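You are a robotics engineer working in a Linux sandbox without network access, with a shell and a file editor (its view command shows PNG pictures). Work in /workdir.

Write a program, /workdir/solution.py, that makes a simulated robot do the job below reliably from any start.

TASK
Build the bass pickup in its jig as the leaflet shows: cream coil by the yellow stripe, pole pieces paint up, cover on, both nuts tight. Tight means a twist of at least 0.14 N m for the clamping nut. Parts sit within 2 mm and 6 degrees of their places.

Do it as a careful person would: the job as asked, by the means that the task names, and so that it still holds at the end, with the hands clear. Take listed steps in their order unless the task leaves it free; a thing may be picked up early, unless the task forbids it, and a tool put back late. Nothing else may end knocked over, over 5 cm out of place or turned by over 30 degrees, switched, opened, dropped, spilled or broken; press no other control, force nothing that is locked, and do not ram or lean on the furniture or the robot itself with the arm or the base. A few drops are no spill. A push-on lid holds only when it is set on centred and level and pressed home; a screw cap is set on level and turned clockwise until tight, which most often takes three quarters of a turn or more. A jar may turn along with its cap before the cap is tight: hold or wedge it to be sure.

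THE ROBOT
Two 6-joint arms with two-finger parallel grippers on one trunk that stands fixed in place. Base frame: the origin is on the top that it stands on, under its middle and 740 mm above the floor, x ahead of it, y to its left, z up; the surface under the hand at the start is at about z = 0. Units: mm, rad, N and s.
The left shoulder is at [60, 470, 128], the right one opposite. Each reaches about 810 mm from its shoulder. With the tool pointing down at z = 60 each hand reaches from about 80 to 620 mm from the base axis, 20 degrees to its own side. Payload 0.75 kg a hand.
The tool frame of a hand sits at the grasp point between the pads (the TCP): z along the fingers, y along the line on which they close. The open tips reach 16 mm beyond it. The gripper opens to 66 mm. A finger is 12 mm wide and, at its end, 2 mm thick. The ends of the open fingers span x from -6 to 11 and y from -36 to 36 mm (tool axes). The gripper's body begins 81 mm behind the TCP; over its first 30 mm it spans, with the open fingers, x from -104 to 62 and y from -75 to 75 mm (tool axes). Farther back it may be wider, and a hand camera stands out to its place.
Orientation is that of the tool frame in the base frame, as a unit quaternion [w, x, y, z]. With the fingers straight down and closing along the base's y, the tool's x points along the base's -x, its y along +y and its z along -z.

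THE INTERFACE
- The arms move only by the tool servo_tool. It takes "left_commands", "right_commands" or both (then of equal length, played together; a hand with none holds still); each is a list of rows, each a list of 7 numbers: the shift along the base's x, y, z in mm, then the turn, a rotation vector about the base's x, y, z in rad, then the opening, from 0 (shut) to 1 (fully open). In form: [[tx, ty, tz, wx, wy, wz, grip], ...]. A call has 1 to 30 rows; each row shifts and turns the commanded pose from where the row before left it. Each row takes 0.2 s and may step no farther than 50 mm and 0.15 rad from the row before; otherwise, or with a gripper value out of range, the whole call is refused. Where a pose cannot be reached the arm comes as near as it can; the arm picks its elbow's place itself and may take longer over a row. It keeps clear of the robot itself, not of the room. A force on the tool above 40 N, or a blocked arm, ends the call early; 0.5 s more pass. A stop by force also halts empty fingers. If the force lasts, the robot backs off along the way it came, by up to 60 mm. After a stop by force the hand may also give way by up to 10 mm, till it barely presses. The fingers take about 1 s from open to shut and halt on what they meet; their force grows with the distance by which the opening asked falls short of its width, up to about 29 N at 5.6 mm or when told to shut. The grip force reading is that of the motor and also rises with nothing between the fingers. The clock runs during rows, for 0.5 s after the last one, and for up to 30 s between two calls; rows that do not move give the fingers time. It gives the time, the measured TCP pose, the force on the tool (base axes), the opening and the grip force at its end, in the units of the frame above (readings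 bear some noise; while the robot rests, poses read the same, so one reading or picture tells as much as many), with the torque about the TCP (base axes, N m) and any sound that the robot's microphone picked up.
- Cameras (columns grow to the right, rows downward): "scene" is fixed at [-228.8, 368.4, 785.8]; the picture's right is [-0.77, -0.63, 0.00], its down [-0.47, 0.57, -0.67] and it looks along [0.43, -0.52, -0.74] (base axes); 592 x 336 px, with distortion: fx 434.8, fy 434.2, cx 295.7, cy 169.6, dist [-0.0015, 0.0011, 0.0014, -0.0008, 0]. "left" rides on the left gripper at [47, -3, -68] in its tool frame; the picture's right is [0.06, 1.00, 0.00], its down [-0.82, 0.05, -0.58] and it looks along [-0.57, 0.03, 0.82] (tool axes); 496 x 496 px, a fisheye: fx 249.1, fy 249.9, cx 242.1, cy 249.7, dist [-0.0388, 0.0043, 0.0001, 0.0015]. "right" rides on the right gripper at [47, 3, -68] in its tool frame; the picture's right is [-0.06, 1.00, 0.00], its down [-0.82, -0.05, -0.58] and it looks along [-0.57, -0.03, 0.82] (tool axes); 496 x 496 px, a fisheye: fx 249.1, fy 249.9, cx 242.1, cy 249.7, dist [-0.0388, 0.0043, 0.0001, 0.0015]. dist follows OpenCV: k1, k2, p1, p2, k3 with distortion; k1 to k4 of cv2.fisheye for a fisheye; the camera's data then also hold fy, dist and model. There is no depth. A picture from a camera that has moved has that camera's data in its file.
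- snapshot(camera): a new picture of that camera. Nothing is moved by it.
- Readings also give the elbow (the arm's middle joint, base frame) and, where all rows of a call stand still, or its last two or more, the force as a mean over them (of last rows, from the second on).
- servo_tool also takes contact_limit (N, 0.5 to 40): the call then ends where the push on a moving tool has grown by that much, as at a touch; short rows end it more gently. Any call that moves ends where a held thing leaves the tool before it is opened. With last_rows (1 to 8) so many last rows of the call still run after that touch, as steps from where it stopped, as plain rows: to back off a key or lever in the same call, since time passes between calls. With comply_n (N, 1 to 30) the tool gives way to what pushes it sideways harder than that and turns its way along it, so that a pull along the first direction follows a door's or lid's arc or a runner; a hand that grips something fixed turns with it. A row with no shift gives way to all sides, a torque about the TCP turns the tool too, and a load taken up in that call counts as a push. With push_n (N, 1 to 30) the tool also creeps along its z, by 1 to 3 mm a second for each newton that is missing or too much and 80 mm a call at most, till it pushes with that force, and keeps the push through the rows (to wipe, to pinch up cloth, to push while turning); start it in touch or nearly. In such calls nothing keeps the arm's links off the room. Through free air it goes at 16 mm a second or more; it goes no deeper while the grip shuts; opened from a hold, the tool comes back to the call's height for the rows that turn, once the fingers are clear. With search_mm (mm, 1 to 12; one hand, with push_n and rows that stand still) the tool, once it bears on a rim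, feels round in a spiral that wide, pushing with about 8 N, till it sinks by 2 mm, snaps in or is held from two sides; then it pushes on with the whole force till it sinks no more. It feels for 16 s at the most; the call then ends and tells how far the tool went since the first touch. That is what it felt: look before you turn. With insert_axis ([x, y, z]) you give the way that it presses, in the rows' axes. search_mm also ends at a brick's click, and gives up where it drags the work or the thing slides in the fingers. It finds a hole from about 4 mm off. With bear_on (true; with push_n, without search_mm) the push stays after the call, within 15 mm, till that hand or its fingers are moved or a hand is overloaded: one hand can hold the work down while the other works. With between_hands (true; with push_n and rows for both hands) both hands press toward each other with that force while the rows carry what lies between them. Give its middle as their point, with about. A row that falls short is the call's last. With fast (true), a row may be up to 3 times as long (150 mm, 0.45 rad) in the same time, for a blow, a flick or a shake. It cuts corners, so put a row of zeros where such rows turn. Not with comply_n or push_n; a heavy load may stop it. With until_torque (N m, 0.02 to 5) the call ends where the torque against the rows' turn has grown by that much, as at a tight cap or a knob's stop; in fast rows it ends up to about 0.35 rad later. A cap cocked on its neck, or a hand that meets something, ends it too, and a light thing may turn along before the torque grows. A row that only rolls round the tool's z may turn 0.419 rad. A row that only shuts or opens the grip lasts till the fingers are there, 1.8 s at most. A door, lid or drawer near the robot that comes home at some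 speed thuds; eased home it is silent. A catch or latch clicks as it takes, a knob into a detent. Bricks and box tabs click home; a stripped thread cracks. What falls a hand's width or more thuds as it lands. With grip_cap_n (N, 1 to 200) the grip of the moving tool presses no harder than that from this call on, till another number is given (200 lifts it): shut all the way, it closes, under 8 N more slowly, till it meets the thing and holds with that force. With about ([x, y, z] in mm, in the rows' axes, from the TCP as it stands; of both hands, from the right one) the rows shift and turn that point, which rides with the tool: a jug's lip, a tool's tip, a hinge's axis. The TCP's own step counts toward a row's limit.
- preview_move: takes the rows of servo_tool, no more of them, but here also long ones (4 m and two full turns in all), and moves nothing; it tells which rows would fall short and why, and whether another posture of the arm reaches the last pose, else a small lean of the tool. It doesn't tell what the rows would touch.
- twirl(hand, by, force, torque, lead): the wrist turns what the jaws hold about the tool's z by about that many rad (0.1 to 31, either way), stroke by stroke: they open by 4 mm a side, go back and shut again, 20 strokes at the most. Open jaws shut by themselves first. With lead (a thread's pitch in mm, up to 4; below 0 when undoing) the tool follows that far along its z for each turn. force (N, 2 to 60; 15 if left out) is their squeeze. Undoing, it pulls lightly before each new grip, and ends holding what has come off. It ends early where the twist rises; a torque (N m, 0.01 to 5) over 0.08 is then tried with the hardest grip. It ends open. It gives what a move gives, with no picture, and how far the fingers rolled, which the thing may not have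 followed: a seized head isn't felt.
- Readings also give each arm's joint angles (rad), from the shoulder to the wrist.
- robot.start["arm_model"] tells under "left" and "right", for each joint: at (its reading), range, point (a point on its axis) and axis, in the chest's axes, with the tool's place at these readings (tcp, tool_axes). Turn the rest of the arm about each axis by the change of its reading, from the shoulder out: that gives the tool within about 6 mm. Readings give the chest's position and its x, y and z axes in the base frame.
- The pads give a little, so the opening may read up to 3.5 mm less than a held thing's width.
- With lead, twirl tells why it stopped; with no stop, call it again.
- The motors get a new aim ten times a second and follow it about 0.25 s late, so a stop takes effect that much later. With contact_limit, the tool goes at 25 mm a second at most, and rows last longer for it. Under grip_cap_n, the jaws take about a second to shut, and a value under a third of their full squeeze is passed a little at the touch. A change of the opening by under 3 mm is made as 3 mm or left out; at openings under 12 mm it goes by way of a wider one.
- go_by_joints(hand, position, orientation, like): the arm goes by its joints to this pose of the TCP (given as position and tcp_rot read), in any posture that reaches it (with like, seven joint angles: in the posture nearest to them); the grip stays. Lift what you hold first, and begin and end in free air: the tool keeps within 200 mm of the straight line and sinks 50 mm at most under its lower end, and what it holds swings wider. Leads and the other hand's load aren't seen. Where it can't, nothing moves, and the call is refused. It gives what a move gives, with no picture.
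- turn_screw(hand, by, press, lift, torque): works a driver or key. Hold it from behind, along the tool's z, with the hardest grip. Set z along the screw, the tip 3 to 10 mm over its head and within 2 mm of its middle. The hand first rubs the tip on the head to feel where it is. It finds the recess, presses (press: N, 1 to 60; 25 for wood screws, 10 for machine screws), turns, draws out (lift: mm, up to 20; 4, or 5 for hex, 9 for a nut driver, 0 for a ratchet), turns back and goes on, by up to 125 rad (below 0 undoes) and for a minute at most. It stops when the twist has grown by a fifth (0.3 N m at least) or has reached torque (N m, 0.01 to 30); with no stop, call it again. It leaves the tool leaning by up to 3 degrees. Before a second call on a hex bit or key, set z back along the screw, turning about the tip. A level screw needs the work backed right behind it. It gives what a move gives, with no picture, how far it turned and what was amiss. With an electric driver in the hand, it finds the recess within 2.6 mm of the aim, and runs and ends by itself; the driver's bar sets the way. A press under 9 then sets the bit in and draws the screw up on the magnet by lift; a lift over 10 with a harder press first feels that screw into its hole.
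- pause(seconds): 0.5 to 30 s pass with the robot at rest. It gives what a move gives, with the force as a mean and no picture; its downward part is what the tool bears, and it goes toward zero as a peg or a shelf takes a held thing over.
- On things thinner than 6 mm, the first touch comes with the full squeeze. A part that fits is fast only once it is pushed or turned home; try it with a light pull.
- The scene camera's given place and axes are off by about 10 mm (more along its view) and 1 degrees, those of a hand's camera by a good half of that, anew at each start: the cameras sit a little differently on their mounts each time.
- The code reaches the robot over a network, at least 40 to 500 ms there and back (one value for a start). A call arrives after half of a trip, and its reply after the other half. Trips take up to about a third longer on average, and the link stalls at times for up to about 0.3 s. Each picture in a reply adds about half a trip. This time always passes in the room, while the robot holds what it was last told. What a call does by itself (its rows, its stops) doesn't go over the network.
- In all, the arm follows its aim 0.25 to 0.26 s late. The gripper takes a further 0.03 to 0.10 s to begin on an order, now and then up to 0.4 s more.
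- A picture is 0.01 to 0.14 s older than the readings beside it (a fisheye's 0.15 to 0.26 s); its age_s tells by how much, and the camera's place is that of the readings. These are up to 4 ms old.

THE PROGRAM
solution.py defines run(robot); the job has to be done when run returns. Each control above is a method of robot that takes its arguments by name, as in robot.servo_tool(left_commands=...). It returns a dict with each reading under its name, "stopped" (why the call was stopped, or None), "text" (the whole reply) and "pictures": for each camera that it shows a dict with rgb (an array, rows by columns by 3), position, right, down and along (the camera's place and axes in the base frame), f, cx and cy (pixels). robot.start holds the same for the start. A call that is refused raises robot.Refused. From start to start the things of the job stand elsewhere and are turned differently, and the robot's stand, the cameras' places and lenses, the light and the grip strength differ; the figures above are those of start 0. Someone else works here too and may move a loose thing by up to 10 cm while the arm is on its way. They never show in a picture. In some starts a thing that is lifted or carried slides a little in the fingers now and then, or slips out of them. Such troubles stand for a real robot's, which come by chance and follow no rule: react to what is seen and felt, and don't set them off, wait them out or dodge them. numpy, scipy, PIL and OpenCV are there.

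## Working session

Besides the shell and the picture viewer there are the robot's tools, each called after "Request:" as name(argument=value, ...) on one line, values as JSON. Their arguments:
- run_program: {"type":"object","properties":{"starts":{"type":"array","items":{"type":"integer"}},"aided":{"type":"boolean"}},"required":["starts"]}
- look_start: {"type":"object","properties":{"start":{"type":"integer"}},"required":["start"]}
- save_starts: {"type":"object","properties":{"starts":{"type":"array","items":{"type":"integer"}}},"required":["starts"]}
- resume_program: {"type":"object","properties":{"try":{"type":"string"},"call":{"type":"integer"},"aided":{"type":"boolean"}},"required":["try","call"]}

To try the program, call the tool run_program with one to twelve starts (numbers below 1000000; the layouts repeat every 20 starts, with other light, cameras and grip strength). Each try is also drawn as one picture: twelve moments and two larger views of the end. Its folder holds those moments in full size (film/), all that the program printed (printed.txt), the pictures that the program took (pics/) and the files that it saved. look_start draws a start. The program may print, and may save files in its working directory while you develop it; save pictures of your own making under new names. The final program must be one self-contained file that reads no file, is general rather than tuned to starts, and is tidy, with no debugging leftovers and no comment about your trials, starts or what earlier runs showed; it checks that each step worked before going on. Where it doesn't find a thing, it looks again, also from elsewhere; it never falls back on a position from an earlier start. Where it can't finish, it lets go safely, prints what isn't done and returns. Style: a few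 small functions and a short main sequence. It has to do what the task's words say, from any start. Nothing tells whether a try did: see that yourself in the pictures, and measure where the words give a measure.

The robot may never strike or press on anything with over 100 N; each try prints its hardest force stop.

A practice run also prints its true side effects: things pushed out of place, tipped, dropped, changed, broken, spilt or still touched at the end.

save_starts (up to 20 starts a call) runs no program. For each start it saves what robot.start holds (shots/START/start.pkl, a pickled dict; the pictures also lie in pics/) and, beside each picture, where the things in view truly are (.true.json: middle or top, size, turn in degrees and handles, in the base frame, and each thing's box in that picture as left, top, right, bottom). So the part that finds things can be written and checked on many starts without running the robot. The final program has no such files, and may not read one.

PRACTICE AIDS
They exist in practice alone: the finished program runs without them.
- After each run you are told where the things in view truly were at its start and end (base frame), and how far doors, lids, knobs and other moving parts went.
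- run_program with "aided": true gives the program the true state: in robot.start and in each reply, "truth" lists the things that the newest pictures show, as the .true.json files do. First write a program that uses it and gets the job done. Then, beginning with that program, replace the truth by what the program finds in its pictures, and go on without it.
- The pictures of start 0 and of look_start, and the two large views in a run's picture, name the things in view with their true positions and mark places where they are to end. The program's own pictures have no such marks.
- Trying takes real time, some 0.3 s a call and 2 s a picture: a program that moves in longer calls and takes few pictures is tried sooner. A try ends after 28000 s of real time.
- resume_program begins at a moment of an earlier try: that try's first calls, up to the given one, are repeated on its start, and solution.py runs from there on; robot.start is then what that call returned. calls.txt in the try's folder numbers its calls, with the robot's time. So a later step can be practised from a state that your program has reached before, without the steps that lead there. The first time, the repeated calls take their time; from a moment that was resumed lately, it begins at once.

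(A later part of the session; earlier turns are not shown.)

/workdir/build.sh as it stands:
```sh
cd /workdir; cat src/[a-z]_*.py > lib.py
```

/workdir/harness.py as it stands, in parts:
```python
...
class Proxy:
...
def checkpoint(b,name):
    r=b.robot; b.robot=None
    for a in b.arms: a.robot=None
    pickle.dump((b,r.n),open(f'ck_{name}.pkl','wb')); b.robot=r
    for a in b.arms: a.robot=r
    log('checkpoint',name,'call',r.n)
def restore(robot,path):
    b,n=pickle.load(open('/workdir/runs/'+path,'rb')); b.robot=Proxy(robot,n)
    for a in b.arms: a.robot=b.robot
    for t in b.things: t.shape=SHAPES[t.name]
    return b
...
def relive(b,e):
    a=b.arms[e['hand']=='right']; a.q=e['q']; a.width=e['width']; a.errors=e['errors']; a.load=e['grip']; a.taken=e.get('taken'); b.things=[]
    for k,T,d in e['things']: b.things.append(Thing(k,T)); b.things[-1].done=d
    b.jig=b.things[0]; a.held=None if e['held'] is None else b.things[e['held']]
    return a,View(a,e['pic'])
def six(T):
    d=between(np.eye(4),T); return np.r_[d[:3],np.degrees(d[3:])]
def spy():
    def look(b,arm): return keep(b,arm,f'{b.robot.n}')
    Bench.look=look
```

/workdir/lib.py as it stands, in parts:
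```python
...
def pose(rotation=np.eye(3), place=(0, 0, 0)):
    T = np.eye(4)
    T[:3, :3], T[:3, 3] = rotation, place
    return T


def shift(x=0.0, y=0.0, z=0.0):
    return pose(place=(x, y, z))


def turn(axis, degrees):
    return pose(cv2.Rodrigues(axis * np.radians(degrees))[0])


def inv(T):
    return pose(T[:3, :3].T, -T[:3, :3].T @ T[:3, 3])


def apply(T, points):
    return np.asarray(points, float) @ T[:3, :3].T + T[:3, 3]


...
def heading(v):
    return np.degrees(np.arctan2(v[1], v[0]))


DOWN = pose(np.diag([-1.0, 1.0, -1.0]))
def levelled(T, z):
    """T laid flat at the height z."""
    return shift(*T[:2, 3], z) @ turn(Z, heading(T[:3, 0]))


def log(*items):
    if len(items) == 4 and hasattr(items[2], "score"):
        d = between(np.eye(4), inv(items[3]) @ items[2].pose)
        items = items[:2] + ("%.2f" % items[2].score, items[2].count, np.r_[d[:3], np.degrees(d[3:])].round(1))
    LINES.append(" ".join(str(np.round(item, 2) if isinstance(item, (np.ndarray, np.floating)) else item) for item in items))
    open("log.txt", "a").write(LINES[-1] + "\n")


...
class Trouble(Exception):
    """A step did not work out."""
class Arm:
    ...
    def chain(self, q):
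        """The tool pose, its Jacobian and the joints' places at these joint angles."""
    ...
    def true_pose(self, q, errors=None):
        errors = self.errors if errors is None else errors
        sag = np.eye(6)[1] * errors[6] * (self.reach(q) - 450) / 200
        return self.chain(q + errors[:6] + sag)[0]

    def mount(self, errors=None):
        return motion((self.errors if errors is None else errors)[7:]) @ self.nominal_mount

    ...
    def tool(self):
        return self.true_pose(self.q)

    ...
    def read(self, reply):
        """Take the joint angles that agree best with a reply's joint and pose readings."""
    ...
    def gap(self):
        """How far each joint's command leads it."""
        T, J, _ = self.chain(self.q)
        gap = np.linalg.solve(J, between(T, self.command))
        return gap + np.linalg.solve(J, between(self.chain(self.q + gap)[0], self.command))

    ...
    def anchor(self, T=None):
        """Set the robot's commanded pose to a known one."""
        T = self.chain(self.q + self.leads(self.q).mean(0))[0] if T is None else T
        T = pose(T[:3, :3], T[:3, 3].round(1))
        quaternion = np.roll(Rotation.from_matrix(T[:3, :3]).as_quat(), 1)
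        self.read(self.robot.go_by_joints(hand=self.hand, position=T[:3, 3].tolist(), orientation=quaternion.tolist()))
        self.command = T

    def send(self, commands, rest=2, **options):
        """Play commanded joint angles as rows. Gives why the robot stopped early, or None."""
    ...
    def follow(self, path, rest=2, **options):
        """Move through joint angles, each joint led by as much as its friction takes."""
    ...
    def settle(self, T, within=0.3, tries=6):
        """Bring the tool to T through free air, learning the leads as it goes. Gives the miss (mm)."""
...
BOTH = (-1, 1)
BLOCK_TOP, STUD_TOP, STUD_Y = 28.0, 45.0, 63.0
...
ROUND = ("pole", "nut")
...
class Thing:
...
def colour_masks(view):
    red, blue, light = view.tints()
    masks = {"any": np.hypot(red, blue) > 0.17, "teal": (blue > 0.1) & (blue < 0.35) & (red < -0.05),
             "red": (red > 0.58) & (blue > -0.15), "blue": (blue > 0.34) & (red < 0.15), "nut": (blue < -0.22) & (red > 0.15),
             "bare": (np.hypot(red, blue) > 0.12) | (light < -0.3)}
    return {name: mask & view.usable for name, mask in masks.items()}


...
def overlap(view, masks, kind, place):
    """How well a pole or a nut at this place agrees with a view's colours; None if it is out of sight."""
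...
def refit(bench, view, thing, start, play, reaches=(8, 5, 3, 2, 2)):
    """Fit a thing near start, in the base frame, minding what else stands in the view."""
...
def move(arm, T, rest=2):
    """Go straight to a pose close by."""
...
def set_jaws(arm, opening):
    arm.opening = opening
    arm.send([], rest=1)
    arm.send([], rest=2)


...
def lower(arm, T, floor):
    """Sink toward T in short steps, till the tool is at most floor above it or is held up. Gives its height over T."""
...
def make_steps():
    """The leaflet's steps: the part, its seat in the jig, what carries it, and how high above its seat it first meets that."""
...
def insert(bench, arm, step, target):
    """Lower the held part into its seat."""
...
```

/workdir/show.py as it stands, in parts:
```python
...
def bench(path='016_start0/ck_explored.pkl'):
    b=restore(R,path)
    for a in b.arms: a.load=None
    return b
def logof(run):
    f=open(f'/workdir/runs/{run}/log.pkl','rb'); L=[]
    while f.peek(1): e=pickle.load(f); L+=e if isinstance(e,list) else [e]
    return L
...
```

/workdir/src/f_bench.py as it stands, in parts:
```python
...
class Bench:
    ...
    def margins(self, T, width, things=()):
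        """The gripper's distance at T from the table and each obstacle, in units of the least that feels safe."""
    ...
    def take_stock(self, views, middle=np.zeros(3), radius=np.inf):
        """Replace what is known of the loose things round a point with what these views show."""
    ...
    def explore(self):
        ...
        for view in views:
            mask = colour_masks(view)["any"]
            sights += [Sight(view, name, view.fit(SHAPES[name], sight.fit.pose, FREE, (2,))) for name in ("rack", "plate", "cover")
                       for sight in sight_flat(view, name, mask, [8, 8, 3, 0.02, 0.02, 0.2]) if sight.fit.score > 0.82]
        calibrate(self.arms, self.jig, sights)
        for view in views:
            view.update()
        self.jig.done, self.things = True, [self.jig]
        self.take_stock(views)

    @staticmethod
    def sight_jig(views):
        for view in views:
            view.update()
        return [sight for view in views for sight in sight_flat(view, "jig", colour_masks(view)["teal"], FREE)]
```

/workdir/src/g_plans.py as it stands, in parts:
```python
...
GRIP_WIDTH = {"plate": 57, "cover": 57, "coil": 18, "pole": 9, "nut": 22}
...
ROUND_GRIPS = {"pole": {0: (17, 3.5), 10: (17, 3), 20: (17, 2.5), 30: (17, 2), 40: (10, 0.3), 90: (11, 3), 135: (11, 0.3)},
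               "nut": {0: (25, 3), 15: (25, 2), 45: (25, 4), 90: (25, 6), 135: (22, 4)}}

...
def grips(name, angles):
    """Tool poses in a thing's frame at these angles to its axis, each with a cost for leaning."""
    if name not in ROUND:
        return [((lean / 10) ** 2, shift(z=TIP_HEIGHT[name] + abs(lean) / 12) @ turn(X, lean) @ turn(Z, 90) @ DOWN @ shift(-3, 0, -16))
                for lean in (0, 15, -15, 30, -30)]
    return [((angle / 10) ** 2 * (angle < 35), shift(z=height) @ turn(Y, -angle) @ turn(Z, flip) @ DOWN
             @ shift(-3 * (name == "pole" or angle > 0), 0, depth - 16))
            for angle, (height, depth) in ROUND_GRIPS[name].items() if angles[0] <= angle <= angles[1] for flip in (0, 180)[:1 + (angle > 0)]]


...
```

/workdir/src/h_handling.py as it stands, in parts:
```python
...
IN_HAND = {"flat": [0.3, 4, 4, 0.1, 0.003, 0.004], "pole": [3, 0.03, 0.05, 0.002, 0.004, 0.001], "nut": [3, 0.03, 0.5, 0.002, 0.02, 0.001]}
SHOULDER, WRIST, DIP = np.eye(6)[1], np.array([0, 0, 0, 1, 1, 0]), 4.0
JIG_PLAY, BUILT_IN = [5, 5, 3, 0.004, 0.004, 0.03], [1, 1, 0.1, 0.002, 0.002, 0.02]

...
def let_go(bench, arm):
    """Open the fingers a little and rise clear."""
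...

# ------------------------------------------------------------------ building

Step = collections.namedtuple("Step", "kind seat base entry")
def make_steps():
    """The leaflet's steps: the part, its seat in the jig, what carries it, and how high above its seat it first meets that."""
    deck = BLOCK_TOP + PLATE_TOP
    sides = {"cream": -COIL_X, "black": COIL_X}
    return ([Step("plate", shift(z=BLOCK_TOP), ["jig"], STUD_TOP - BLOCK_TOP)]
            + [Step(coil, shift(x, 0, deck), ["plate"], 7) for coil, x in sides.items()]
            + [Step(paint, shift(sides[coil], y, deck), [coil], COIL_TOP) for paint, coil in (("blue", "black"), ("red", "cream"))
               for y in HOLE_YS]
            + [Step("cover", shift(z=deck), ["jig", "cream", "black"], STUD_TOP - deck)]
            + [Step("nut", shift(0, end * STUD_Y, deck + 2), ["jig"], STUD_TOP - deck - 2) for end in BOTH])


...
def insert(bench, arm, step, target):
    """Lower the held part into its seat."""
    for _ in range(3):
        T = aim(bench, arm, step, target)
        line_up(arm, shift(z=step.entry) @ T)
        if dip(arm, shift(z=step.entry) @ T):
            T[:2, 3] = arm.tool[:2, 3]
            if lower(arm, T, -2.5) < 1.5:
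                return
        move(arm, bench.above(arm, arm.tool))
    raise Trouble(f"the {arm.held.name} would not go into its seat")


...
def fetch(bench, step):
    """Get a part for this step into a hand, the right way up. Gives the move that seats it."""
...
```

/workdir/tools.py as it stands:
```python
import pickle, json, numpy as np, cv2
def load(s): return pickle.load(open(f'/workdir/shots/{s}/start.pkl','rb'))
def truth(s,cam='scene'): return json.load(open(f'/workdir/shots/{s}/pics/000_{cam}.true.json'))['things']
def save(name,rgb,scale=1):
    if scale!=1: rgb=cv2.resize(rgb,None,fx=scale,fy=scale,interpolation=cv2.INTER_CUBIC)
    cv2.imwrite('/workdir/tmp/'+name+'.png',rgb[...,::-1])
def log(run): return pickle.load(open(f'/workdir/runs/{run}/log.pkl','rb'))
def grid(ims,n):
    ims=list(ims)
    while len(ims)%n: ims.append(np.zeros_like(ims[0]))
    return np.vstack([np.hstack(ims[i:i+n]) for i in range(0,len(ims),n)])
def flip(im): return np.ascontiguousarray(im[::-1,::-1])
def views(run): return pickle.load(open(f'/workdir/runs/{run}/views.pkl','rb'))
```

View /workdir/tmp/s.png

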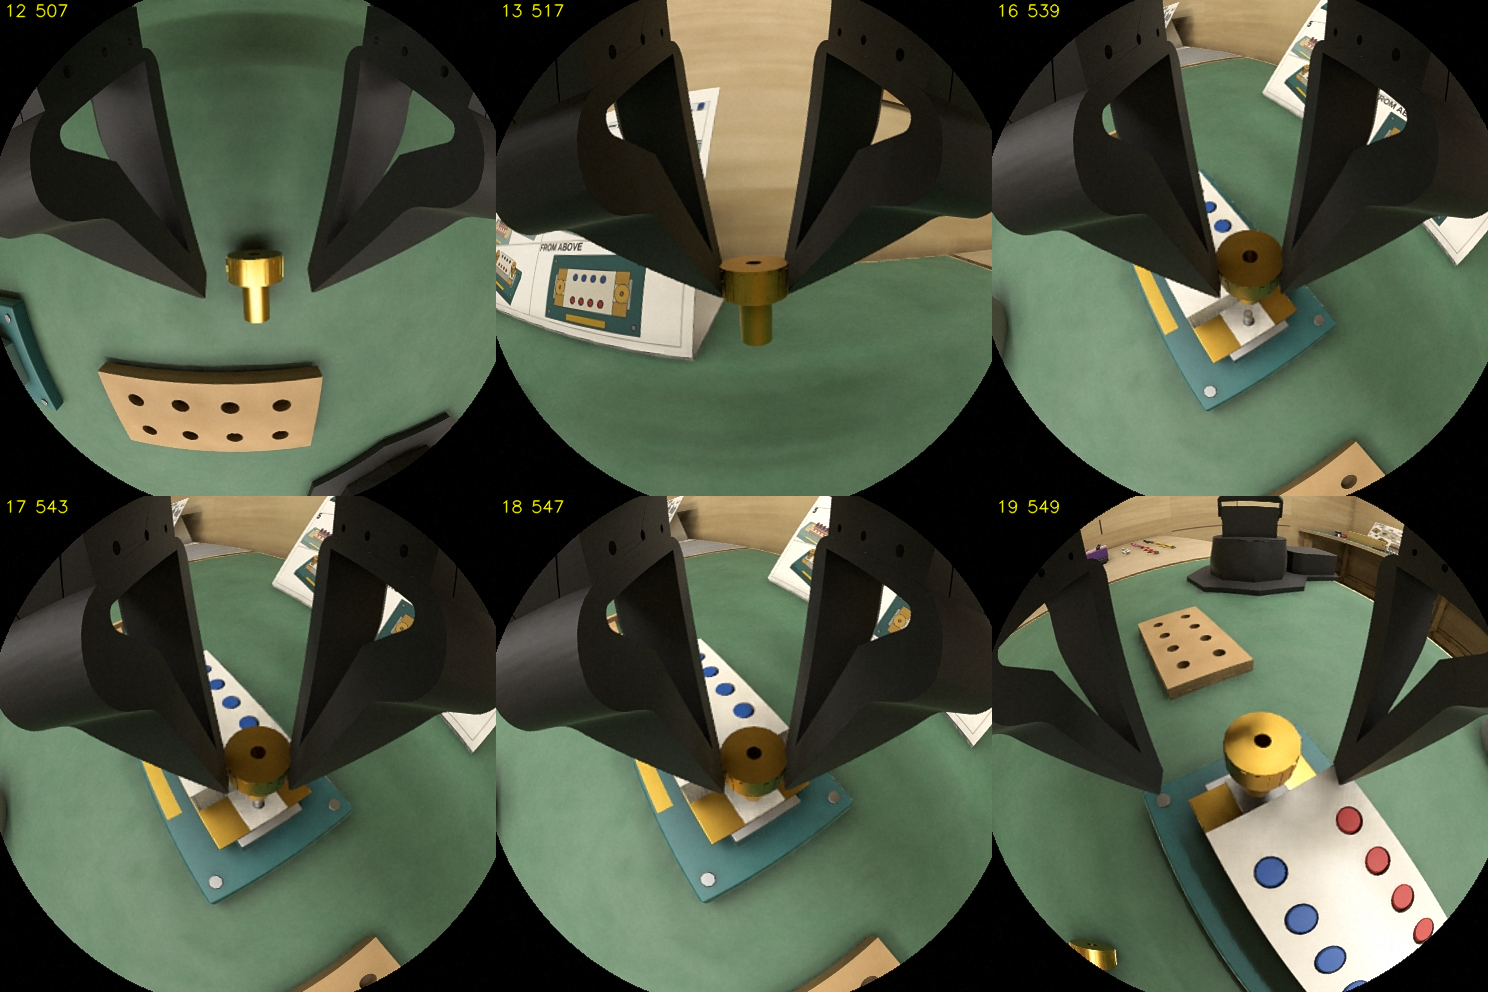

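```bash
cd /workdir && export OMP_NUM_THREADS=1; cat > t.py <<'EOF'
from show import *
b=bench('033_start1/ck_s11.pkl'); L=logof('035_start1')
for i in range(4,20):
    a,v=relive(b,L[i]); n=a.held or min([t for t in b.things if t.kind=='nut'],key=lambda t:np.linalg.norm(t.middle-a.tool[:3,3]))
    if a.held: n.pose=a.tool@a.taken
    t=min([t for t in L[i]['truth'] if 'nut' in t['name']],key=lambda t:np.linalg.norm(n.middle-t['centre']))
    print(i,a.held is not None,n.middle,t['centre'],t['tilt'],'tool',a.tool[:3,3],'read',a.chain(a.q)[0][:3,3],'w',a.width,'q',a.q[3:])
    if a.held:
        for play in ([3,.03,.5,.002,.02,.001],[3,.03,3,.002,.02,.001],[3,3,3,.1,.1,.001]):
            st=inv(a.mount())@a.taken; f=v.fit(n.shape,st,play); print('     ',round(f.score,2),six(inv(st)@f.pose))
EOF
python t.py
```

```text
4 False [ 319.11 -235.53   10.94] [314.0, -234.0, 11.0] 90 tool [ 312.47 -225.13   79.85] read [ 311.32 -224.7    80.67] w 38.1 q [-0.04  1.1  -1.35]
5 False [ 318.89 -236.81   10.81] [314.0, -234.0, 11.0] 90 tool [ 313.01 -225.59   42.65] read [ 311.61 -224.76   43.21] w 38.1 q [-0.04  0.98 -1.23]
6 True [ 331.13 -319.41   76.24] [329.0, -317.0, 77.0] 90 tool [ 344.12 -319.42   85.6 ] read [ 343.44 -319.23   86.33] w 21.4 q [-0.03  1.1   0.5 ]
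      0.51 [-2.09 -0.   -0.37  0.    0.12 -0.  ]
      0.49 [-2.75  0.   -1.01 -0.   -0.22  0.  ]
      0.72 [-3.14  0.23 -1.52  0.36 -1.55  0.  ]
7 False [ 330.37 -319.76   11.  ] [329.0, -318.0, 11.0] 90 tool [ 321.34 -323.52   87.38] read [ 320.88 -323.72   88.07] w 65.9 q [-0.03  1.08  1.41]
8 False [ 330.37 -319.76   11.  ] [329.0, -318.0, 11.0] 90 tool [ 322.33 -323.57   87.4 ] read [ 321.85 -323.74   88.07] w 65.9 q [-0.03  1.08  0.01]
9 False [ 330.37 -319.76   11.  ] [329.0, -318.0, 11.0] 90 tool [ 322.54 -323.68   87.16] read [ 322.06 -323.84   87.82] w 65.9 q [-0.03  1.08 -1.39]
10 False [ 330.37 -319.76   11.  ] [329.0, -318.0, 11.0] 90 tool [ 322.47 -324.38   87.06] read [ 321.99 -324.55   87.74] w 65.9 q [-0.03  1.08 -2.78]
11 False [ 331.96 -320.09   11.21] [329.0, -318.0, 11.0] 90 tool [ 353.   -320.83   79.17] read [ 351.39 -321.46   80.9 ] w 38.1 q [0.21 1.84 0.33]
12 False [ 332.16 -319.77   11.4 ] [329.0, -318.0, 11.0] 90 tool [ 354.08 -320.23   39.75] read [ 352.53 -320.88   41.44] w 38.1 q [0.2  1.74 0.29]
13 True [ 409.31 -241.25   76.3 ] [405.0, -238.0, 76.0] 1 tool [ 402.48 -241.2    97.02] read [ 403.25 -234.72  101.13] w 21.4 q [-1.13  0.66  1.7 ]
      0.51 [-0.52 -0.    0.15 -0.    0.15  0.  ]
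      0.51 [-0.67 -0.    0.21 -0.    0.12  0.  ]
      0.81 [-0.62 -0.42  0.2  -0.24  0.12  0.  ]
14 False [ 410.64 -239.76   15.  ] [407.0, -238.0, 15.0] 0 tool [ 409.   -240.45   79.74] read [ 407.12 -238.95   80.97] w 38.4 q [-0.03  1.19  0.33]
15 False [ 409.82 -240.96   15.31] [407.0, -238.0, 15.0] 0 tool [ 410.1  -241.28   50.55] read [ 408.18 -239.46   51.64] w 38.4 q [-0.04  1.1   0.33]
16 True [ 269.72 -115.03   78.51] [265.0, -110.0, 77.0] 0 tool [ 269.59 -115.31  101.  ] read [ 267.44 -114.99  102.27] w 21.4 q [-0.04  1.24  0.01]
      0.94 [ 1.84 -0.    0.06  0.01  0.59  0.  ]
      0.97 [ 1.72 -0.    0.32  0.01  0.52  0.  ]
      0.62 [ 1.38  0.34  3.67  0.92 -5.94 -0.02]
17 True [ 267.39 -117.     63.91] [263.0, -112.0, 62.0] 1 tool [ 267.09 -117.49   86.39] read [ 264.9  -117.04   87.53] w 21.4 q [-0.04  1.18  0.01]
      0.78 [ 1.93 -0.    0.09  0.01  0.38  0.  ]
      0.84 [ 1.8  -0.    0.28  0.01  0.41  0.  ]
      0.94 [ 1.75 -0.46  0.07 -0.62  0.81  0.  ]
18 True [ 267.5  -117.37   54.63] [263.0, -113.0, 53.0] 0 tool [ 267.29 -117.73   77.12] read [ 265.07 -117.21   78.25] w 21.4 q [-0.04  1.16  0.01]
      0.88 [ 1.62 -0.    0.07  0.01  0.47  0.  ]
      0.88 [ 1.55 -0.    0.19  0.01  0.47  0.  ]
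      0.94 [ 1.41 -0.12  0.13  0.11  0.94 -0.  ]
19 True [ 272.03 -116.24   42.84] [263.0, -113.0, 52.0] 0 tool [ 272.74 -115.97   65.32] read [ 270.32 -115.44   66.34] w 65.9 q [-0.01  1.15  3.06]
      0.24 [-0.78 -0.    0.13  0.01 -0.29 -0.  ]
      0.27 [-1.62 -0.    1.25  0.01  0.12 -0.  ]
      0.34 [-1.36 -0.73 -3.4   0.06  3.48 -0.01]
```

```bash
cd /workdir && cat > solution.py <<'EOF'
import sys; sys.path.insert(0,'/workdir')
from harness import *
spy()
def run(robot):
    b=restore(robot,'035_start1/ck_over.pkl'); arm=b.arms[1]; T=b.T; step=make_steps()[12]; nut=arm.held
    def tell(tag):
        v=b.look(arm); t=min([t for t in b.robot.truth if 'nut' in t['name']],key=lambda t:t['centre'][0]); r=arm.reply
        f=refit(b,v,nut,shift(z=4)@b.plan.target,[3,3,4,.004,.004,.001]) if arm.held is None else None
        log(tag,t['centre'],t['yaw'],t['tilt'],'tool',arm.tool[:3,3],'q5',arm.q[5],'F',r['right_ft_force'],'M',r['right_ft_torque'],'w',arm.width,r.get('sound',''),'' if f is None else (round(float(f.score),2),f.pose[:3,3].round(1).tolist()))
    print(arm.range)
    for fl in (8,4): lower(arm,T,fl); tell(f'low{fl}')
    arm.held=None; set_jaws(arm,31); tell('open')
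    C=shift(*(T@arm.load)[:2,3],32+6+22+16)@pose(T[:3,:3]); arm.settle(C); tell('centred')
    for k in range(9):
        q=arm.q.copy(); q[5]=-2.4; arm.follow([q]); C=pose(levelled(arm.tool,0)[:3,:3]@np.diag([1,-1,-1]),C[:3,3]-[0,0,.6]); arm.settle(C,within=.6,tries=3)
        set_jaws(arm,0); tell('shut')
        q=arm.q.copy(); q[5]=2.4; why=arm.follow([q],until_torque=0.2); tell(f'turned {why}')
        set_jaws(arm,31)
        if why: break
    tell('end'); move(arm,shift(z=30)@arm.tool)
EOF
```

```text
(no output)
```

Request:
resume_program(try="035_start1", call=545, aided=true)

```text
start 1: the program crashed; ended at 872 s after 27 calls; force stops 0; side effects: none; picture: runs/036_start1/film.png
truly, at the start (base frame, mm): pickup baseplate middle [233.0, 185.0, 18.0], turned -90.0 degrees; pickup coil middle [315.0, 151.0, 6.0], turned 119.0 degrees; pole piece middle [125.0, -104.0, 10.0], turned -19.0 degrees; pole piece middle [76.0, -249.0, 10.0], turned 90.0 degrees; pole piece middle [109.0, -248.0, 10.0], turned 130.0 degrees; pole piece middle [254.0, -330.0, 14.0], turned -90.0 degrees; pickup coil middle [252.0, 338.0, 6.0], turned 152.0 degrees; pole piece middle [82.0, -173.0, 10.0], turned 87.0 degrees; pole piece middle [222.0, -330.0, 14.0], turned -90.0 degrees; pole piece middle [416.0, -167.0, 10.0], turned -14.0 degrees; pole piece middle [172.0, -212.0, 10.0], turned 78.0 degrees; pickup cover middle [402.0, 151.0, 10.0], turned -81.0 degrees; clamping nut middle [381.0, -65.0, 11.0], turned 66.0 degrees; clamping nut middle [314.0, -234.0, 11.0], turned -64.0 degrees; leaflet middle [590.0, 4.0, 133.0], turned -97.0 degrees
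truly, at the end (base frame, mm): pickup baseplate middle [263.0, -51.0, 32.0], turned 90.0 degrees; pickup coil middle [246.0, -51.0, 36.0], turned -90.0 degrees; pole piece middle [246.0, -60.0, 40.0], turned 25.0 degrees; pole piece middle [246.0, -22.0, 40.0], turned 119.0 degrees; pole piece middle [246.0, -79.0, 40.0], turned 114.0 degrees; pole piece middle [246.0, -42.0, 40.0], turned -15.0 degrees; pickup coil middle [279.0, -51.0, 36.0], turned -90.0 degrees; pole piece middle [279.0, -60.0, 40.0], turned 132.0 degrees; pole piece middle [279.0, -22.0, 40.0], turned -31.0 degrees; pole piece middle [279.0, -41.0, 40.0], turned -14.0 degrees; pole piece middle [279.0, -79.0, 40.0], turned 63.0 degrees; pickup cover middle [263.0, -51.0, 40.0], turned -90.0 degrees; clamping nut middle [381.0, -65.0, 11.0], turned 66.0 degrees; clamping nut middle [263.0, -113.0, 53.0], turned -88.0 degrees; leaflet middle [590.0, 4.0, 133.0], turned -97.0 degrees
[[-3.05  3.05]
 [-1.82  1.22]
 [ 0.03  3.11]
 [-3.05  3.05]
 [-1.83  2.2 ]
 [-3.05  3.05]]
Traceback (most recent call last):
  File "solution.py", line 20, in run
    tell('end'); move(arm,shift(z=30)@arm.tool)
                 ~~~~^^^^^^^^^^^^^^^^^^^^^^^^^^
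  File "/workdir/lib.py", line 1050, in move
    raise Trouble(why)
lib.Trouble: a pose is out of reach
```

```bash
cd /workdir && cat runs/036_start1/log.txt | cut -c1-230
```

```text
  lower 10.8 [-0.12  0.26 10.04]
  lower 8 [-0.22 -0.36  9.08]
[0] low8 [263.0, -113.0, 54.0] -124.0 1 tool [ 267.3  -117.87   77.77] q5 0.01 F [1.5, 2.0, 2.8] M [-0.22, 0.13, 0.0] w 21.4  
  lower 4 [-0.3  -0.11  7.41]
[1] low4 [263.0, -113.0, 53.0] -123.0 0 tool [ 267.23 -117.61   76.09] q5 0.01 F [0.4, 1.7, 11.2] M [-0.22, 0.19, -0.07] w 21.4  
[2] open [263.0, -113.0, 53.0] -123.0 0 tool [ 267.3  -117.67   76.02] q5 0.01 F [-0.4, 0.7, 0.1] M [0.06, -0.05, 0.04] w 31.4  (0.82, [268.6, -115.9, 39.6])
[3] centred [263.0, -113.0, 53.0] -123.0 0 tool [ 269.01 -115.36   76.62] q5 0.01 F [1.1, 0.4, 1.4] M [-0.18, 0.2, -0.01] w 31.4  (0.78, [268.5, -115.7, 39.5])
[4] shut [263.0, -113.0, 53.0] -121.0 0 tool [ 269.09 -115.22   76.58] q5 -2.4 F [5.7, 9.9, 0.3] M [-0.17, 0.16, -0.06] w 21.8  (0.84, [270.1, -114.8, 39.5])
[5] turned right hand out of reach, approached as far as the arm can [262.0, -114.0, 53.0] -93.0 6 tool [ 270.19 -114.19   77.47] q5 -3.05 F [1.1, 1.4, 0.2] M [-0.01, 0.1, -0.03] w 22.1  (0.66, [268.7, -116.0, 39.8])
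[6] end [263.0, -113.0, 53.0] -88.0 0 tool [ 270.41 -114.22   77.64] q5 -3.05 F [1.2, 2.4, -0.2] M [-0.12, 0.1, 0.0] w 31.0  (0.8, [269.8, -114.3, 39.4])
```

```bash
cd /workdir && sed -i 's/arm.follow(\[q\]); C=/arm.follow(np.linspace(arm.q,q,9)[1:]); C=/; s/why=arm.follow(\[q\],until/why=arm.follow(np.linspace(arm.q,q,36)[1:],until/; s/    print(arm.range)//' solution.py
```

```text
(no output)
```

Request:
resume_program(try="035_start1", call=545, aided=true)

```text
start 1: the program ran to its end; ended at 1101 s after 122 calls; force stops 0; side effects: none; picture: runs/037_start1/film.png
truly, at the start (base frame, mm): pickup baseplate middle [233.0, 185.0, 18.0], turned -90.0 degrees; pickup coil middle [315.0, 151.0, 6.0], turned 119.0 degrees; pole piece middle [125.0, -104.0, 10.0], turned -19.0 degrees; pole piece middle [76.0, -249.0, 10.0], turned 90.0 degrees; pole piece middle [109.0, -248.0, 10.0], turned 130.0 degrees; pole piece middle [254.0, -330.0, 14.0], turned -90.0 degrees; pickup coil middle [252.0, 338.0, 6.0], turned 152.0 degrees; pole piece middle [82.0, -173.0, 10.0], turned 87.0 degrees; pole piece middle [222.0, -330.0, 14.0], turned -90.0 degrees; pole piece middle [416.0, -167.0, 10.0], turned -14.0 degrees; pole piece middle [172.0, -212.0, 10.0], turned 78.0 degrees; pickup cover middle [402.0, 151.0, 10.0], turned -81.0 degrees; clamping nut middle [381.0, -65.0, 11.0], turned 66.0 degrees; clamping nut middle [314.0, -234.0, 11.0], turned -64.0 degrees; leaflet middle [590.0, 4.0, 133.0], turned -97.0 degrees
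truly, at the end (base frame, mm): pickup baseplate middle [263.0, -51.0, 32.0], turned 90.0 degrees; pickup coil middle [246.0, -51.0, 36.0], turned -90.0 degrees; pole piece middle [246.0, -60.0, 40.0], turned 25.0 degrees; pole piece middle [246.0, -22.0, 40.0], turned 119.0 degrees; pole piece middle [246.0, -79.0, 40.0], turned 114.0 degrees; pole piece middle [246.0, -42.0, 40.0], turned -15.0 degrees; pole piece middle [279.0, -60.0, 40.0], turned 132.0 degrees; pole piece middle [279.0, -22.0, 40.0], turned -30.0 degrees; pole piece middle [279.0, -41.0, 40.0], turned -14.0 degrees; pole piece middle [279.0, -79.0, 40.0], turned 63.0 degrees; pickup cover middle [263.0, -50.0, 40.0], turned -90.0 degrees; clamping nut middle [381.0, -65.0, 11.0], turned 66.0 degrees; clamping nut middle [263.0, -113.0, 48.0], turned 153.0 degrees; leaflet middle [590.0, 4.0, 133.0], turned -97.0 degrees
  [call 661] servo_tool stopped: stopped in row 29 (right hand): the torque grew by the amount asked; the commanded pose is now the measured one
```

```bash
cd /workdir && cat runs/037_start1/log.txt | cut -c1-280
```

```text
  lower 10.8 [-0.01  0.39 10.08]
  lower 8 [-0.22 -0.28  9.17]
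[0] low8 [263.0, -113.0, 54.0] -124.0 1 tool [ 267.3  -117.78   77.86] q5 0.01 F [1.7, 3.1, 2.1] M [-0.22, 0.13, -0.02] w 21.4  
  lower 4 [-0.23 -0.19  7.31]
[1] low4 [263.0, -113.0, 53.0] -123.0 0 tool [ 267.29 -117.69   76.  ] q5 0.01 F [0.0, 0.7, 11.1] M [-0.18, 0.12, -0.07] w 21.4  
[2] open [263.0, -113.0, 53.0] -123.0 0 tool [ 267.29 -117.78   75.91] q5 0.01 F [-0.4, 0.6, 0.1] M [0.06, -0.05, 0.04] w 31.4  (0.77, [268.5, -116.0, 39.4])
[3] centred [263.0, -113.0, 53.0] -123.0 0 tool [ 268.96 -115.18   76.74] q5 0.01 F [-0.1, -0.9, 0.3] M [-0.09, -0.01, -0.02] w 31.4  (0.81, [268.5, -115.9, 39.6])
[4] shut [263.0, -113.0, 53.0] -121.0 0 tool [ 268.57 -115.27   74.76] q5 -2.39 F [-3.6, -6.3, 1.2] M [0.22, -0.13, -0.03] w 21.8  (0.93, [270.0, -114.8, 39.9])
[5] turned None [263.0, -113.0, 52.0] -33.0 0 tool [ 269.23 -115.49   74.13] q5 2.4 F [2.5, 1.9, -3.1] M [0.03, 0.17, 0.01] w 21.4  (0.79, [269.0, -114.5, 38.3])
[6] shut [263.0, -113.0, 52.0] -27.0 0 tool [ 268.59 -115.46   74.87] q5 -2.4 F [2.0, 7.0, 0.4] M [-0.22, -0.03, 0.01] w 21.4  (0.83, [269.9, -115.2, 38.9])
[7] turned None [263.0, -113.0, 52.0] 58.0 0 tool [ 269.32 -115.71   74.38] q5 2.39 F [2.1, 3.2, -0.1] M [-0.2, -0.09, 0.06] w 21.4  (0.87, [269.0, -114.5, 37.9])
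[8] shut [263.0, -113.0, 52.0] 63.0 0 tool [ 268.77 -115.16   74.88] q5 -2.4 F [0.9, 2.8, -4.9] M [-0.05, -0.11, 0.0] w 21.4  (0.87, [270.1, -114.7, 38.4])
[9] turned None [263.0, -113.0, 51.0] 148.0 0 tool [ 269.24 -115.35   74.59] q5 2.4 F [1.1, 0.5, -0.9] M [0.01, -0.01, 0.04] w 21.4  (0.86, [269.0, -114.0, 37.7])
[10] shut [263.0, -113.0, 51.0] 153.0 0 tool [ 269.34 -115.18   74.17] q5 -2.4 F [4.0, 8.1, 0.3] M [-0.25, 0.17, 0.0] w 21.4  (0.93, [269.9, -115.1, 37.7])
[11] turned None [263.0, -113.0, 50.0] -122.0 0 tool [ 269.06 -115.16   73.68] q5 2.4 F [1.8, 3.0, 0.3] M [-0.11, 0.15, 0.03] w 21.4  (0.8, [269.0, -114.4, 37.0])
[12] shut [263.0, -113.0, 50.0] -118.0 0 tool [ 268.77 -115.17   72.74] q5 -2.4 F [2.2, 4.0, -2.4] M [-0.12, 0.02, 0.0] w 21.4  (0.86, [270.1, -114.7, 37.2])
[13] turned None [263.0, -113.0, 50.0] -32.0 0 tool [ 269.19 -115.54   72.13] q5 2.39 F [3.4, 4.0, 0.2] M [-0.24, -0.01, 0.06] w 21.4  (0.86, [269.0, -114.5, 35.9])
[14] shut [263.0, -113.0, 50.0] -28.0 0 tool [ 269.04 -114.98   73.04] q5 -2.39 F [1.7, 1.6, 3.3] M [0.05, 0.08, -0.03] w 21.4  (0.93, [269.9, -114.8, 36.9])
[15] turned None [263.0, -113.0, 49.0] 58.0 0 tool [ 269.1  -115.     72.46] q5 2.4 F [1.0, 0.9, -3.8] M [0.03, 0.14, -0.01] w 21.4  (0.9, [269.0, -114.3, 35.6])
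[16] shut [263.0, -113.0, 49.0] 63.0 0 tool [ 268.91 -115.     71.72] q5 -2.4 F [-5.4, -8.3, -1.2] M [0.23, -0.25, -0.02] w 21.4  (0.9, [270.0, -114.7, 36.2])
[17] turned None [263.0, -113.0, 49.0] 149.0 0 tool [ 269.13 -115.19   71.16] q5 2.39 F [1.1, 0.6, -2.4] M [-0.21, -0.02, 0.04] w 21.4  (0.76, [268.9, -114.4, 34.9])
[18] shut [263.0, -113.0, 49.0] 152.0 0 tool [ 269.01 -115.26   71.76] q5 -2.4 F [2.5, 2.7, -0.2] M [-0.17, 0.2, -0.06] w 21.4  (0.9, [270.0, -115.0, 35.4])
[19] turned None [263.0, -113.0, 48.0] -122.0 0 tool [ 269.07 -115.26   71.47] q5 2.4 F [2.2, 3.6, 0.9] M [-0.1, 0.2, 0.03] w 21.4  (0.72, [268.9, -114.2, 34.8])
[20] shut [263.0, -113.0, 48.0] -119.0 0 tool [ 267.86 -115.48   70.72] q5 -2.4 F [-1.6, -1.4, -0.8] M [0.17, -0.19, -0.01] w 21.4  (0.93, [269.9, -114.8, 35.1])
[21] turned stopped in row 29 (right hand): the torque grew by the amount asked; the commanded pose is now the measured one [263.0, -113.0, 48.0] 153.0 0 tool [ 252.62 -113.32   69.97] q5 1.19 F [-1.0, -3.6, -2.0] M [0.24, -0.05, -0.05] w 0.0  (0.0, [268.9, -115.5, 36.0])
[22] end [263.0, -113.0, 48.0] 153.0 0 tool [ 252.51 -113.47   69.87] q5 1.19 F [0.6, 1.6, 1.1] M [-0.06, 0.03, 0.02] w 31.0  (0.73, [267.4, -114.6, 35.1])
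```

```bash
cd /workdir && tail -12 runs/037_start1/calls.txt && cat > solution.py <<'EOF'
import sys; sys.path.insert(0,'/workdir')
from harness import *
spy()
def run(robot):
    b=restore(robot,'035_start1/ck_over.pkl'); arm=b.arms[1]; nut=arm.held; arm.held=None; arm.opening=0
    r=b.robot.pause(seconds=0.5); arm.read(r); arm.anchor(); print(arm.q,arm.width,r['right_finger_force'])
    def tell(tag,look=False):
        r=arm.reply; t=''
        if look: b.look(arm); t=min([t for t in b.robot.truth if 'nut' in t['name']],key=lambda t:t['centre'][0]); t=(t['centre'],t['yaw'])
        log(tag,t,'tool',arm.tool[:3,3],'q5',arm.q[5].round(3),'gap %.3f'%arm.gap()[5],'F',r['right_ft_force'],'M',r['right_ft_torque'],'w',arm.width,r['right_finger_force'],[k for k in r if 'sound' in k or 'hear' in k])
    tell('start',True)
    for k in range(22):
        q=arm.q+arm.gap(); q[5]+=0.4 if k<3 else 0.07; arm.send([q],rest=3); tell(k,k%3==0)
        if arm.width<15: break
EOF
```

```text
656 1080.4 s servo_tool
657 1081.8 s servo_tool
658 1082.8 s servo_tool
659 1083.7 s servo_tool
660 1083.8 s snapshot
661 1095.4 s servo_tool
662 1096.2 s go_by_joints
663 1096.2 s snapshot
664 1098.3 s servo_tool
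665 1099.2 s servo_tool
666 1099.3 s snapshot
667 1100.7 s servo_tool
```

Request:
resume_program(try="037_start1", call=660, aided=true)

```text
start 1: the program ran to its end; ended at 1118 s after 33 calls; force stops 0; side effects: pu nut is still touched; picture: runs/038_start1/film.png
truly, at the start (base frame, mm): pickup baseplate middle [233.0, 185.0, 18.0], turned -90.0 degrees; pickup coil middle [315.0, 151.0, 6.0], turned 119.0 degrees; pole piece middle [125.0, -104.0, 10.0], turned -19.0 degrees; pole piece middle [76.0, -249.0, 10.0], turned 90.0 degrees; pole piece middle [109.0, -248.0, 10.0], turned 130.0 degrees; pole piece middle [254.0, -330.0, 14.0], turned -90.0 degrees; pickup coil middle [252.0, 338.0, 6.0], turned 152.0 degrees; pole piece middle [82.0, -173.0, 10.0], turned 87.0 degrees; pole piece middle [222.0, -330.0, 14.0], turned -90.0 degrees; pole piece middle [416.0, -167.0, 10.0], turned -14.0 degrees; pole piece middle [172.0, -212.0, 10.0], turned 78.0 degrees; pickup cover middle [402.0, 151.0, 10.0], turned -81.0 degrees; clamping nut middle [381.0, -65.0, 11.0], turned 66.0 degrees; clamping nut middle [314.0, -234.0, 11.0], turned -64.0 degrees; leaflet middle [590.0, 4.0, 133.0], turned -97.0 degrees
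truly, at the end (base frame, mm): pickup baseplate middle [263.0, -51.0, 32.0], turned 90.0 degrees; pole piece middle [246.0, -60.0, 40.0], turned 25.0 degrees; pole piece middle [246.0, -22.0, 40.0], turned 120.0 degrees; pole piece middle [246.0, -79.0, 40.0], turned 114.0 degrees; pole piece middle [246.0, -42.0, 40.0], turned -15.0 degrees; pole piece middle [279.0, -60.0, 40.0], turned 132.0 degrees; pole piece middle [279.0, -22.0, 40.0], turned -31.0 degrees; pole piece middle [279.0, -41.0, 40.0], turned -14.0 degrees; pole piece middle [279.0, -79.0, 40.0], turned 63.0 degrees; pickup cover middle [263.0, -50.0, 40.0], turned -90.0 degrees; clamping nut middle [381.0, -65.0, 11.0], turned 66.0 degrees; clamping nut middle [263.0, -113.0, 48.0], turned 166.0 degrees; leaflet middle [590.0, 4.0, 133.0], turned -97.0 degrees
[ 1.06  0.29  1.72 -0.03  1.15 -2.4 ] 21.4 21.7
```

```bash
cd /workdir && cat runs/038_start1/log.txt | cut -c1-280
```

```text
[0] start ([263.0, -113.0, 48.0], -119.0) tool [ 268.02 -115.6    70.8 ] q5 -2.4 gap 0.000 F [1.8, 2.3, -2.2] M [-0.02, 0.08, -0.02] w 21.4 22.2 []
[1] 0 ([263.0, -113.0, 48.0], -140.0) tool [ 267.79 -115.07   70.83] q5 -2.0 gap 0.002 F [-1.5, -0.2, -3.7] M [0.14, 0.02, 0.06] w 21.4 22.0 []
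1  tool [ 267.81 -114.49   71.02] q5 -1.61 gap 0.008 F [-0.1, 0.5, 1.8] M [0.29, 0.01, 0.03] w 21.4 21.9 []
2  tool [ 269.35 -115.3    71.95] q5 -1.22 gap 0.017 F [1.9, 2.9, -10.2] M [0.04, -0.12, 0.16] w 21.8 22.5 []
[2] 3 ([263.0, -113.0, 48.0], 174.0) tool [ 269.21 -115.49   72.48] q5 -1.14 gap 0.009 F [4.8, 6.6, 1.4] M [-0.11, 0.02, 0.17] w 21.8 21.7 []
4  tool [ 269.29 -115.31   73.27] q5 -1.07 gap 0.002 F [-0.6, -1.2, 7.7] M [-0.24, 0.11, 0.1] w 21.8 21.7 []
5  tool [ 269.5  -115.4    74.21] q5 -1.0 gap 0.012 F [1.5, -0.3, -7.0] M [0.11, -0.08, 0.13] w 21.8 21.9 []
[3] 6 ([263.0, -113.0, 48.0], 166.0) tool [ 269.73 -115.98   74.3 ] q5 -0.94 gap 0.016 F [-1.1, -3.5, -3.4] M [0.25, -0.18, 0.29] w 21.8 22.4 []
7  tool [ 269.98 -116.52   74.19] q5 -0.87 gap 0.021 F [0.1, -3.1, 2.0] M [-0.04, -0.11, 0.35] w 22.1 22.2 []
8  tool [ 269.98 -116.89   73.93] q5 -0.8 gap 0.016 F [3.1, 1.4, 6.0] M [-0.32, 0.24, 0.26] w 22.4 21.7 []
[4] 9 ([263.0, -113.0, 48.0], 166.0) tool [ 269.81 -117.44   73.63] q5 -0.73 gap 0.015 F [3.0, 2.2, 6.7] M [-0.32, 0.22, 0.22] w 22.7 21.9 []
10  tool [ 269.31 -118.07   73.55] q5 -0.65 gap 0.007 F [2.1, -2.1, 4.5] M [-0.22, 0.15, 0.1] w 22.4 22.0 []
11  tool [ 269.12 -119.09   73.34] q5 -0.58 gap 0.004 F [-0.6, -4.8, 3.7] M [-0.04, 0.07, 0.09] w 21.8 21.9 []
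[5] 12 ([263.0, -113.0, 48.0], 166.0) tool [ 268.62 -119.62   73.34] q5 -0.52 gap 0.014 F [-2.1, -7.6, 3.1] M [-0.17, -0.06, 0.16] w 21.4 22.1 []
13  tool [ 268.34 -120.44   73.29] q5 -0.44 gap 0.011 F [-2.2, -6.4, 5.9] M [-0.17, 0.19, 0.14] w 21.1 22.0 []
14  tool [ 268.14 -120.81   73.22] q5 -0.39 gap 0.027 F [-1.8, -6.5, 6.6] M [-0.35, 0.08, 0.27] w 20.8 22.0 []
[6] 15 ([263.0, -113.0, 48.0], 166.0) tool [ 267.71 -121.58   72.91] q5 -0.32 gap 0.028 F [-1.8, -5.8, 10.5] M [-0.49, 0.26, 0.32] w 21.1 21.6 []
16  tool [ 266.83 -122.18   72.38] q5 -0.24 gap 0.017 F [-2.9, -7.5, 7.3] M [-0.43, 0.29, 0.27] w 20.5 21.9 []
17  tool [ 265.74 -122.62   72.17] q5 -0.16 gap 0.008 F [-7.2, -13.6, 7.0] M [0.0, -0.08, 0.04] w 18.9 21.7 []
[7] 18 ([263.0, -113.0, 48.0], 166.0) tool [ 264.87 -123.09   72.  ] q5 -0.09 gap 0.006 F [-7.0, -13.3, 8.6] M [-0.24, 0.16, 0.04] w 17.9 21.9 []
19  tool [ 264.26 -123.29   72.03] q5 -0.02 gap 0.007 F [-6.7, -13.9, 8.8] M [-0.35, 0.17, 0.09] w 17.0 21.9 []
20  tool [ 263.45 -123.43   72.11] q5 0.04 gap 0.014 F [-8.9, -17.2, 4.7] M [-0.12, 0.01, 0.13] w 16.3 22.2 []
[8] 21 ([263.0, -113.0, 48.0], 166.0) tool [ 262.78 -123.62   71.93] q5 0.12 gap 0.009 F [-9.0, -14.4, 9.3] M [-0.37, 0.19, 0.16] w 15.7 22.3 []
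```

```bash
cd /workdir && grep -h -B3 "checkpoint s11\|checkpoint s0\|checkpoint s1 \|checkpoint s2" runs/033_start*/log.txt | grep lower | tr '\n' ';' && python - <<'EOF'
s=open('src/h_handling.py').read()
s=s.replace('''# ------------------------------------------------------------------ building
''','''def wind(arm, angle, **options):
    """Roll the wrist alone, with the shoulder ready to sink rather than rise. Gives why it stopped early, or None."""
    leads = arm.leads(arm.q)
    command = arm.q + leads.mean(0) + 0.25 * SHOULDER * np.ptp(leads, axis=0)
    return arm.send([command + ROLL * part for part in np.linspace(0, angle, int(abs(angle) / 0.135) + 2)[1:]], **options)


def roll_span(bench, arm):
    """How far the wrist can roll back and on from here, as joint readings, with the gripper clear of the surroundings."""
    ends = []
    for way in BOTH:
        q = arm.q
        while way * q[5] < 2.6 and bench.margins(arm.true_pose(q + 0.2 * way * ROLL), arm.opening)[1:].min() > 1:
            q = q + 0.2 * way * ROLL
        ends.append(q[5])
    return ends


def twist(arm):
    return arm.reply[arm.hand + "_ft_torque"][2]


def grip_head(arm, axis, roll):
    """Open the fingers, roll the wrist to this reading and grip the nut's head afresh."""
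    set_jaws(arm, GRIP_WIDTH["nut"] + 10)
    wind(arm, roll - arm.q[5])
    arm.settle(shift(*axis) @ turn(Z, heading(-arm.tool[:3, 0])) @ DOWN, within=0.8, tries=3)
    set_jaws(arm, 0)
    if abs(arm.width + 1 - GRIP_WIDTH["nut"]) > 2:
        raise Trouble("the nut is not on its stud")


def nip_up(arm):
    """Turn on in small steps while the twist grows, short of where the pads slip. Gives the greatest twist (N m)."""
    twists = []
    while len(twists) < 6 and max(twists, default=0) < TIGHT + 0.05:
        wind(arm, 0.09)
        twists.append(twist(arm))
    log("  nip", np.array(twists), arm.tool[:3, 3])
    return max(twists)


def screw_down(bench, arm, stud):
    """Turn a nut that sits on its stud down, stroke by stroke, till it is tight."""
    axis, (first, last), turned = (*stud[:2], TURNING_HEIGHT), roll_span(bench, arm), 0
    while turned < 65 and last - first > 0.9:
        grip_head(arm, axis, first)
        stopped = False
        while arm.q[5] < last - 0.2 and not stopped:
            stopped = wind(arm, min(last - arm.q[5], 1.6), until_torque=0.08) or twist(arm) > 0.15
        turned += max(arm.q[5] - first, 1)
        log("  stroke", round(turned, 1), arm.tool[:3, 3], twist(arm), arm.width, bool(stopped))
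        if stopped:
            grip_head(arm, axis, min(arm.q[5], last - 0.6))
            if nip_up(arm) >= TIGHT:
                return
    raise Trouble("the nut does not get tight")


# ------------------------------------------------------------------ building
''')
s=s.replace("SHOULDER, WRIST, DIP = np.eye(6)[1], np.array([0, 0, 0, 1, 1, 0]), 4.0","""SHOULDER, WRIST, ROLL = np.eye(6)[1], np.array([0, 0, 0, 1, 1, 0]), np.eye(6)[5]
DIP = 4.0
THREAD_TOP, TURNING_HEIGHT = 38.0, 69.5  # where a nut's foot meets the thread; where the fingertips just clear the cover
TIGHT = 0.22  # the twist to be read: the 0.14 N m asked for and the wrist's own friction""")
s=s.replace('''shift(0, end * STUD_Y, deck + 2), ["jig"], STUD_TOP - deck - 2)''','''shift(0, end * STUD_Y, THREAD_TOP), ["jig"], STUD_TOP - THREAD_TOP)''')
s=s.replace('''            if lower(arm, T, -2.5) < 1.5:
                return''','''            if lower(arm, T, -2.5) < 3.5:
                return apply(T @ arm.load, np.zeros(3))''')
s=s.replace('''    """Lower the held part into its seat."""''','''    """Lower the held part into its seat. Gives where its foot has got to."""''')
s+='''

def check_seated(bench, arm, step, part):
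    """See from above that a part sits where it should."""
    view = bench.look(arm)
    jig = refit(bench, view, bench.jig, bench.jig.pose, JIG_PLAY)
    seat = jig.pose @ inv(bench.jig.pose) @ part.pose
    fit = refit(bench, view, part, seat, SEATED[part.name in ROUND], (5, 3, 2, 2))
    off = np.linalg.norm(apply(fit.pose, part.shape.corners) - apply(seat, part.shape.corners), axis=1).max()
    log("seated", part.kind, fit, seat)
    log("   off", off, "jig", jig.score, jig.count, overlap(view, colour_masks(view), part.kind, fit.pose) if part.name in ROUND else "")


def build(bench, step):
    """Do one step of the leaflet."""
    plan = fetch(bench, step)
    arm, part = plan.arm, plan.arm.held
    foot = insert(bench, arm, step, plan.target)
    if part.name == "nut":
        arm.held = None
        screw_down(bench, arm, foot)
    let_go(bench, arm)
    part.pose = shift(z=-5 * (part.name == "nut")) @ plan.target
    check_seated(bench, arm, step, part)
    part.done = True
'''
s=s.replace("JIG_PLAY, BUILT_IN =","SEATED = [[0.7, 0.7, 3, 0.03, 0.03, 0.02], [0.5, 0.5, 3, 0.004, 0.004, 0.001]]\nJIG_PLAY, BUILT_IN =")
open('src/h_handling.py','w').write(s)
s=open('src/g_plans.py').read()
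s=s.replace('''@ shift(-3 * (name == "pole" or angle > 0), 0, depth - 16))''','''@ shift(-3, 0, depth - 16))''').replace('"nut": {0: (25, 3), 15: (25, 2),','"nut": {0: (25, 5), 15: (25, 4),')
open('src/g_plans.py','w').write(s)
s=open('src/f_bench.py').read()
s=s.replace('''        self.take_stock(views)

    @static''','''        self.take_stock(views)
        for plate in [thing for thing in self.things if thing.name == "plate"]:
            self.things.append(Thing("stand", levelled(plate.pose, 0)))
            self.things[-1].done = True

    @static''')
open('src/f_bench.py','w').write(s)
EOF
sh build.sh; cat > solution.py <<'EOF'
import sys; sys.path.insert(0,'/workdir')
from harness import *
spy()
def run(robot):
    b=restore(robot,'033_start2/ck_s11.pkl'); 
    for t in b.things: t.done|=t.name in('jig','rack','stand')
    for k in (12,13):
        build(b,make_steps()[k]); checkpoint(b,f's{k}'); log([(t['centre'],t['yaw'],t['tilt']) for t in b.robot.truth if 'nut' in t['name']])
EOF
```

```text
  lower 6.9 [0.08 0.27 6.84];  lower 1.4 [0.21 0.45 1.09];  lower -2.5 [-0.   -0.36  0.27];  lower -2.5 [ 0.91 -0.51  0.35];  lower -1.5 [ 0.29  0.24 -0.  ];  lower -2.5 [ 0.25 -0.5   0.15];  lower 5.9 [-0.31 -0.48  7.86];  lower 0.4 [ 0.6  -0.63  0.92];  lower -2.5 [ 0.55 -0.63  0.91];  lower 8.4 [0.26 0.15 7.53];  lower 2.9 [0.45 0.07 1.86];  lower -2.5 [-0.01 -0.34  0.01];  lower -2.5 [ 0.13 -0.49  0.16];  lower -2.5 [ 0.35  0.16 -0.46];  lower 6.2 [0.04 0.86 5.74];  lower 0.7 [ 0.14 -0.31  0.58];  lower -2.5 [ 0.25 -0.61  0.22];
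```

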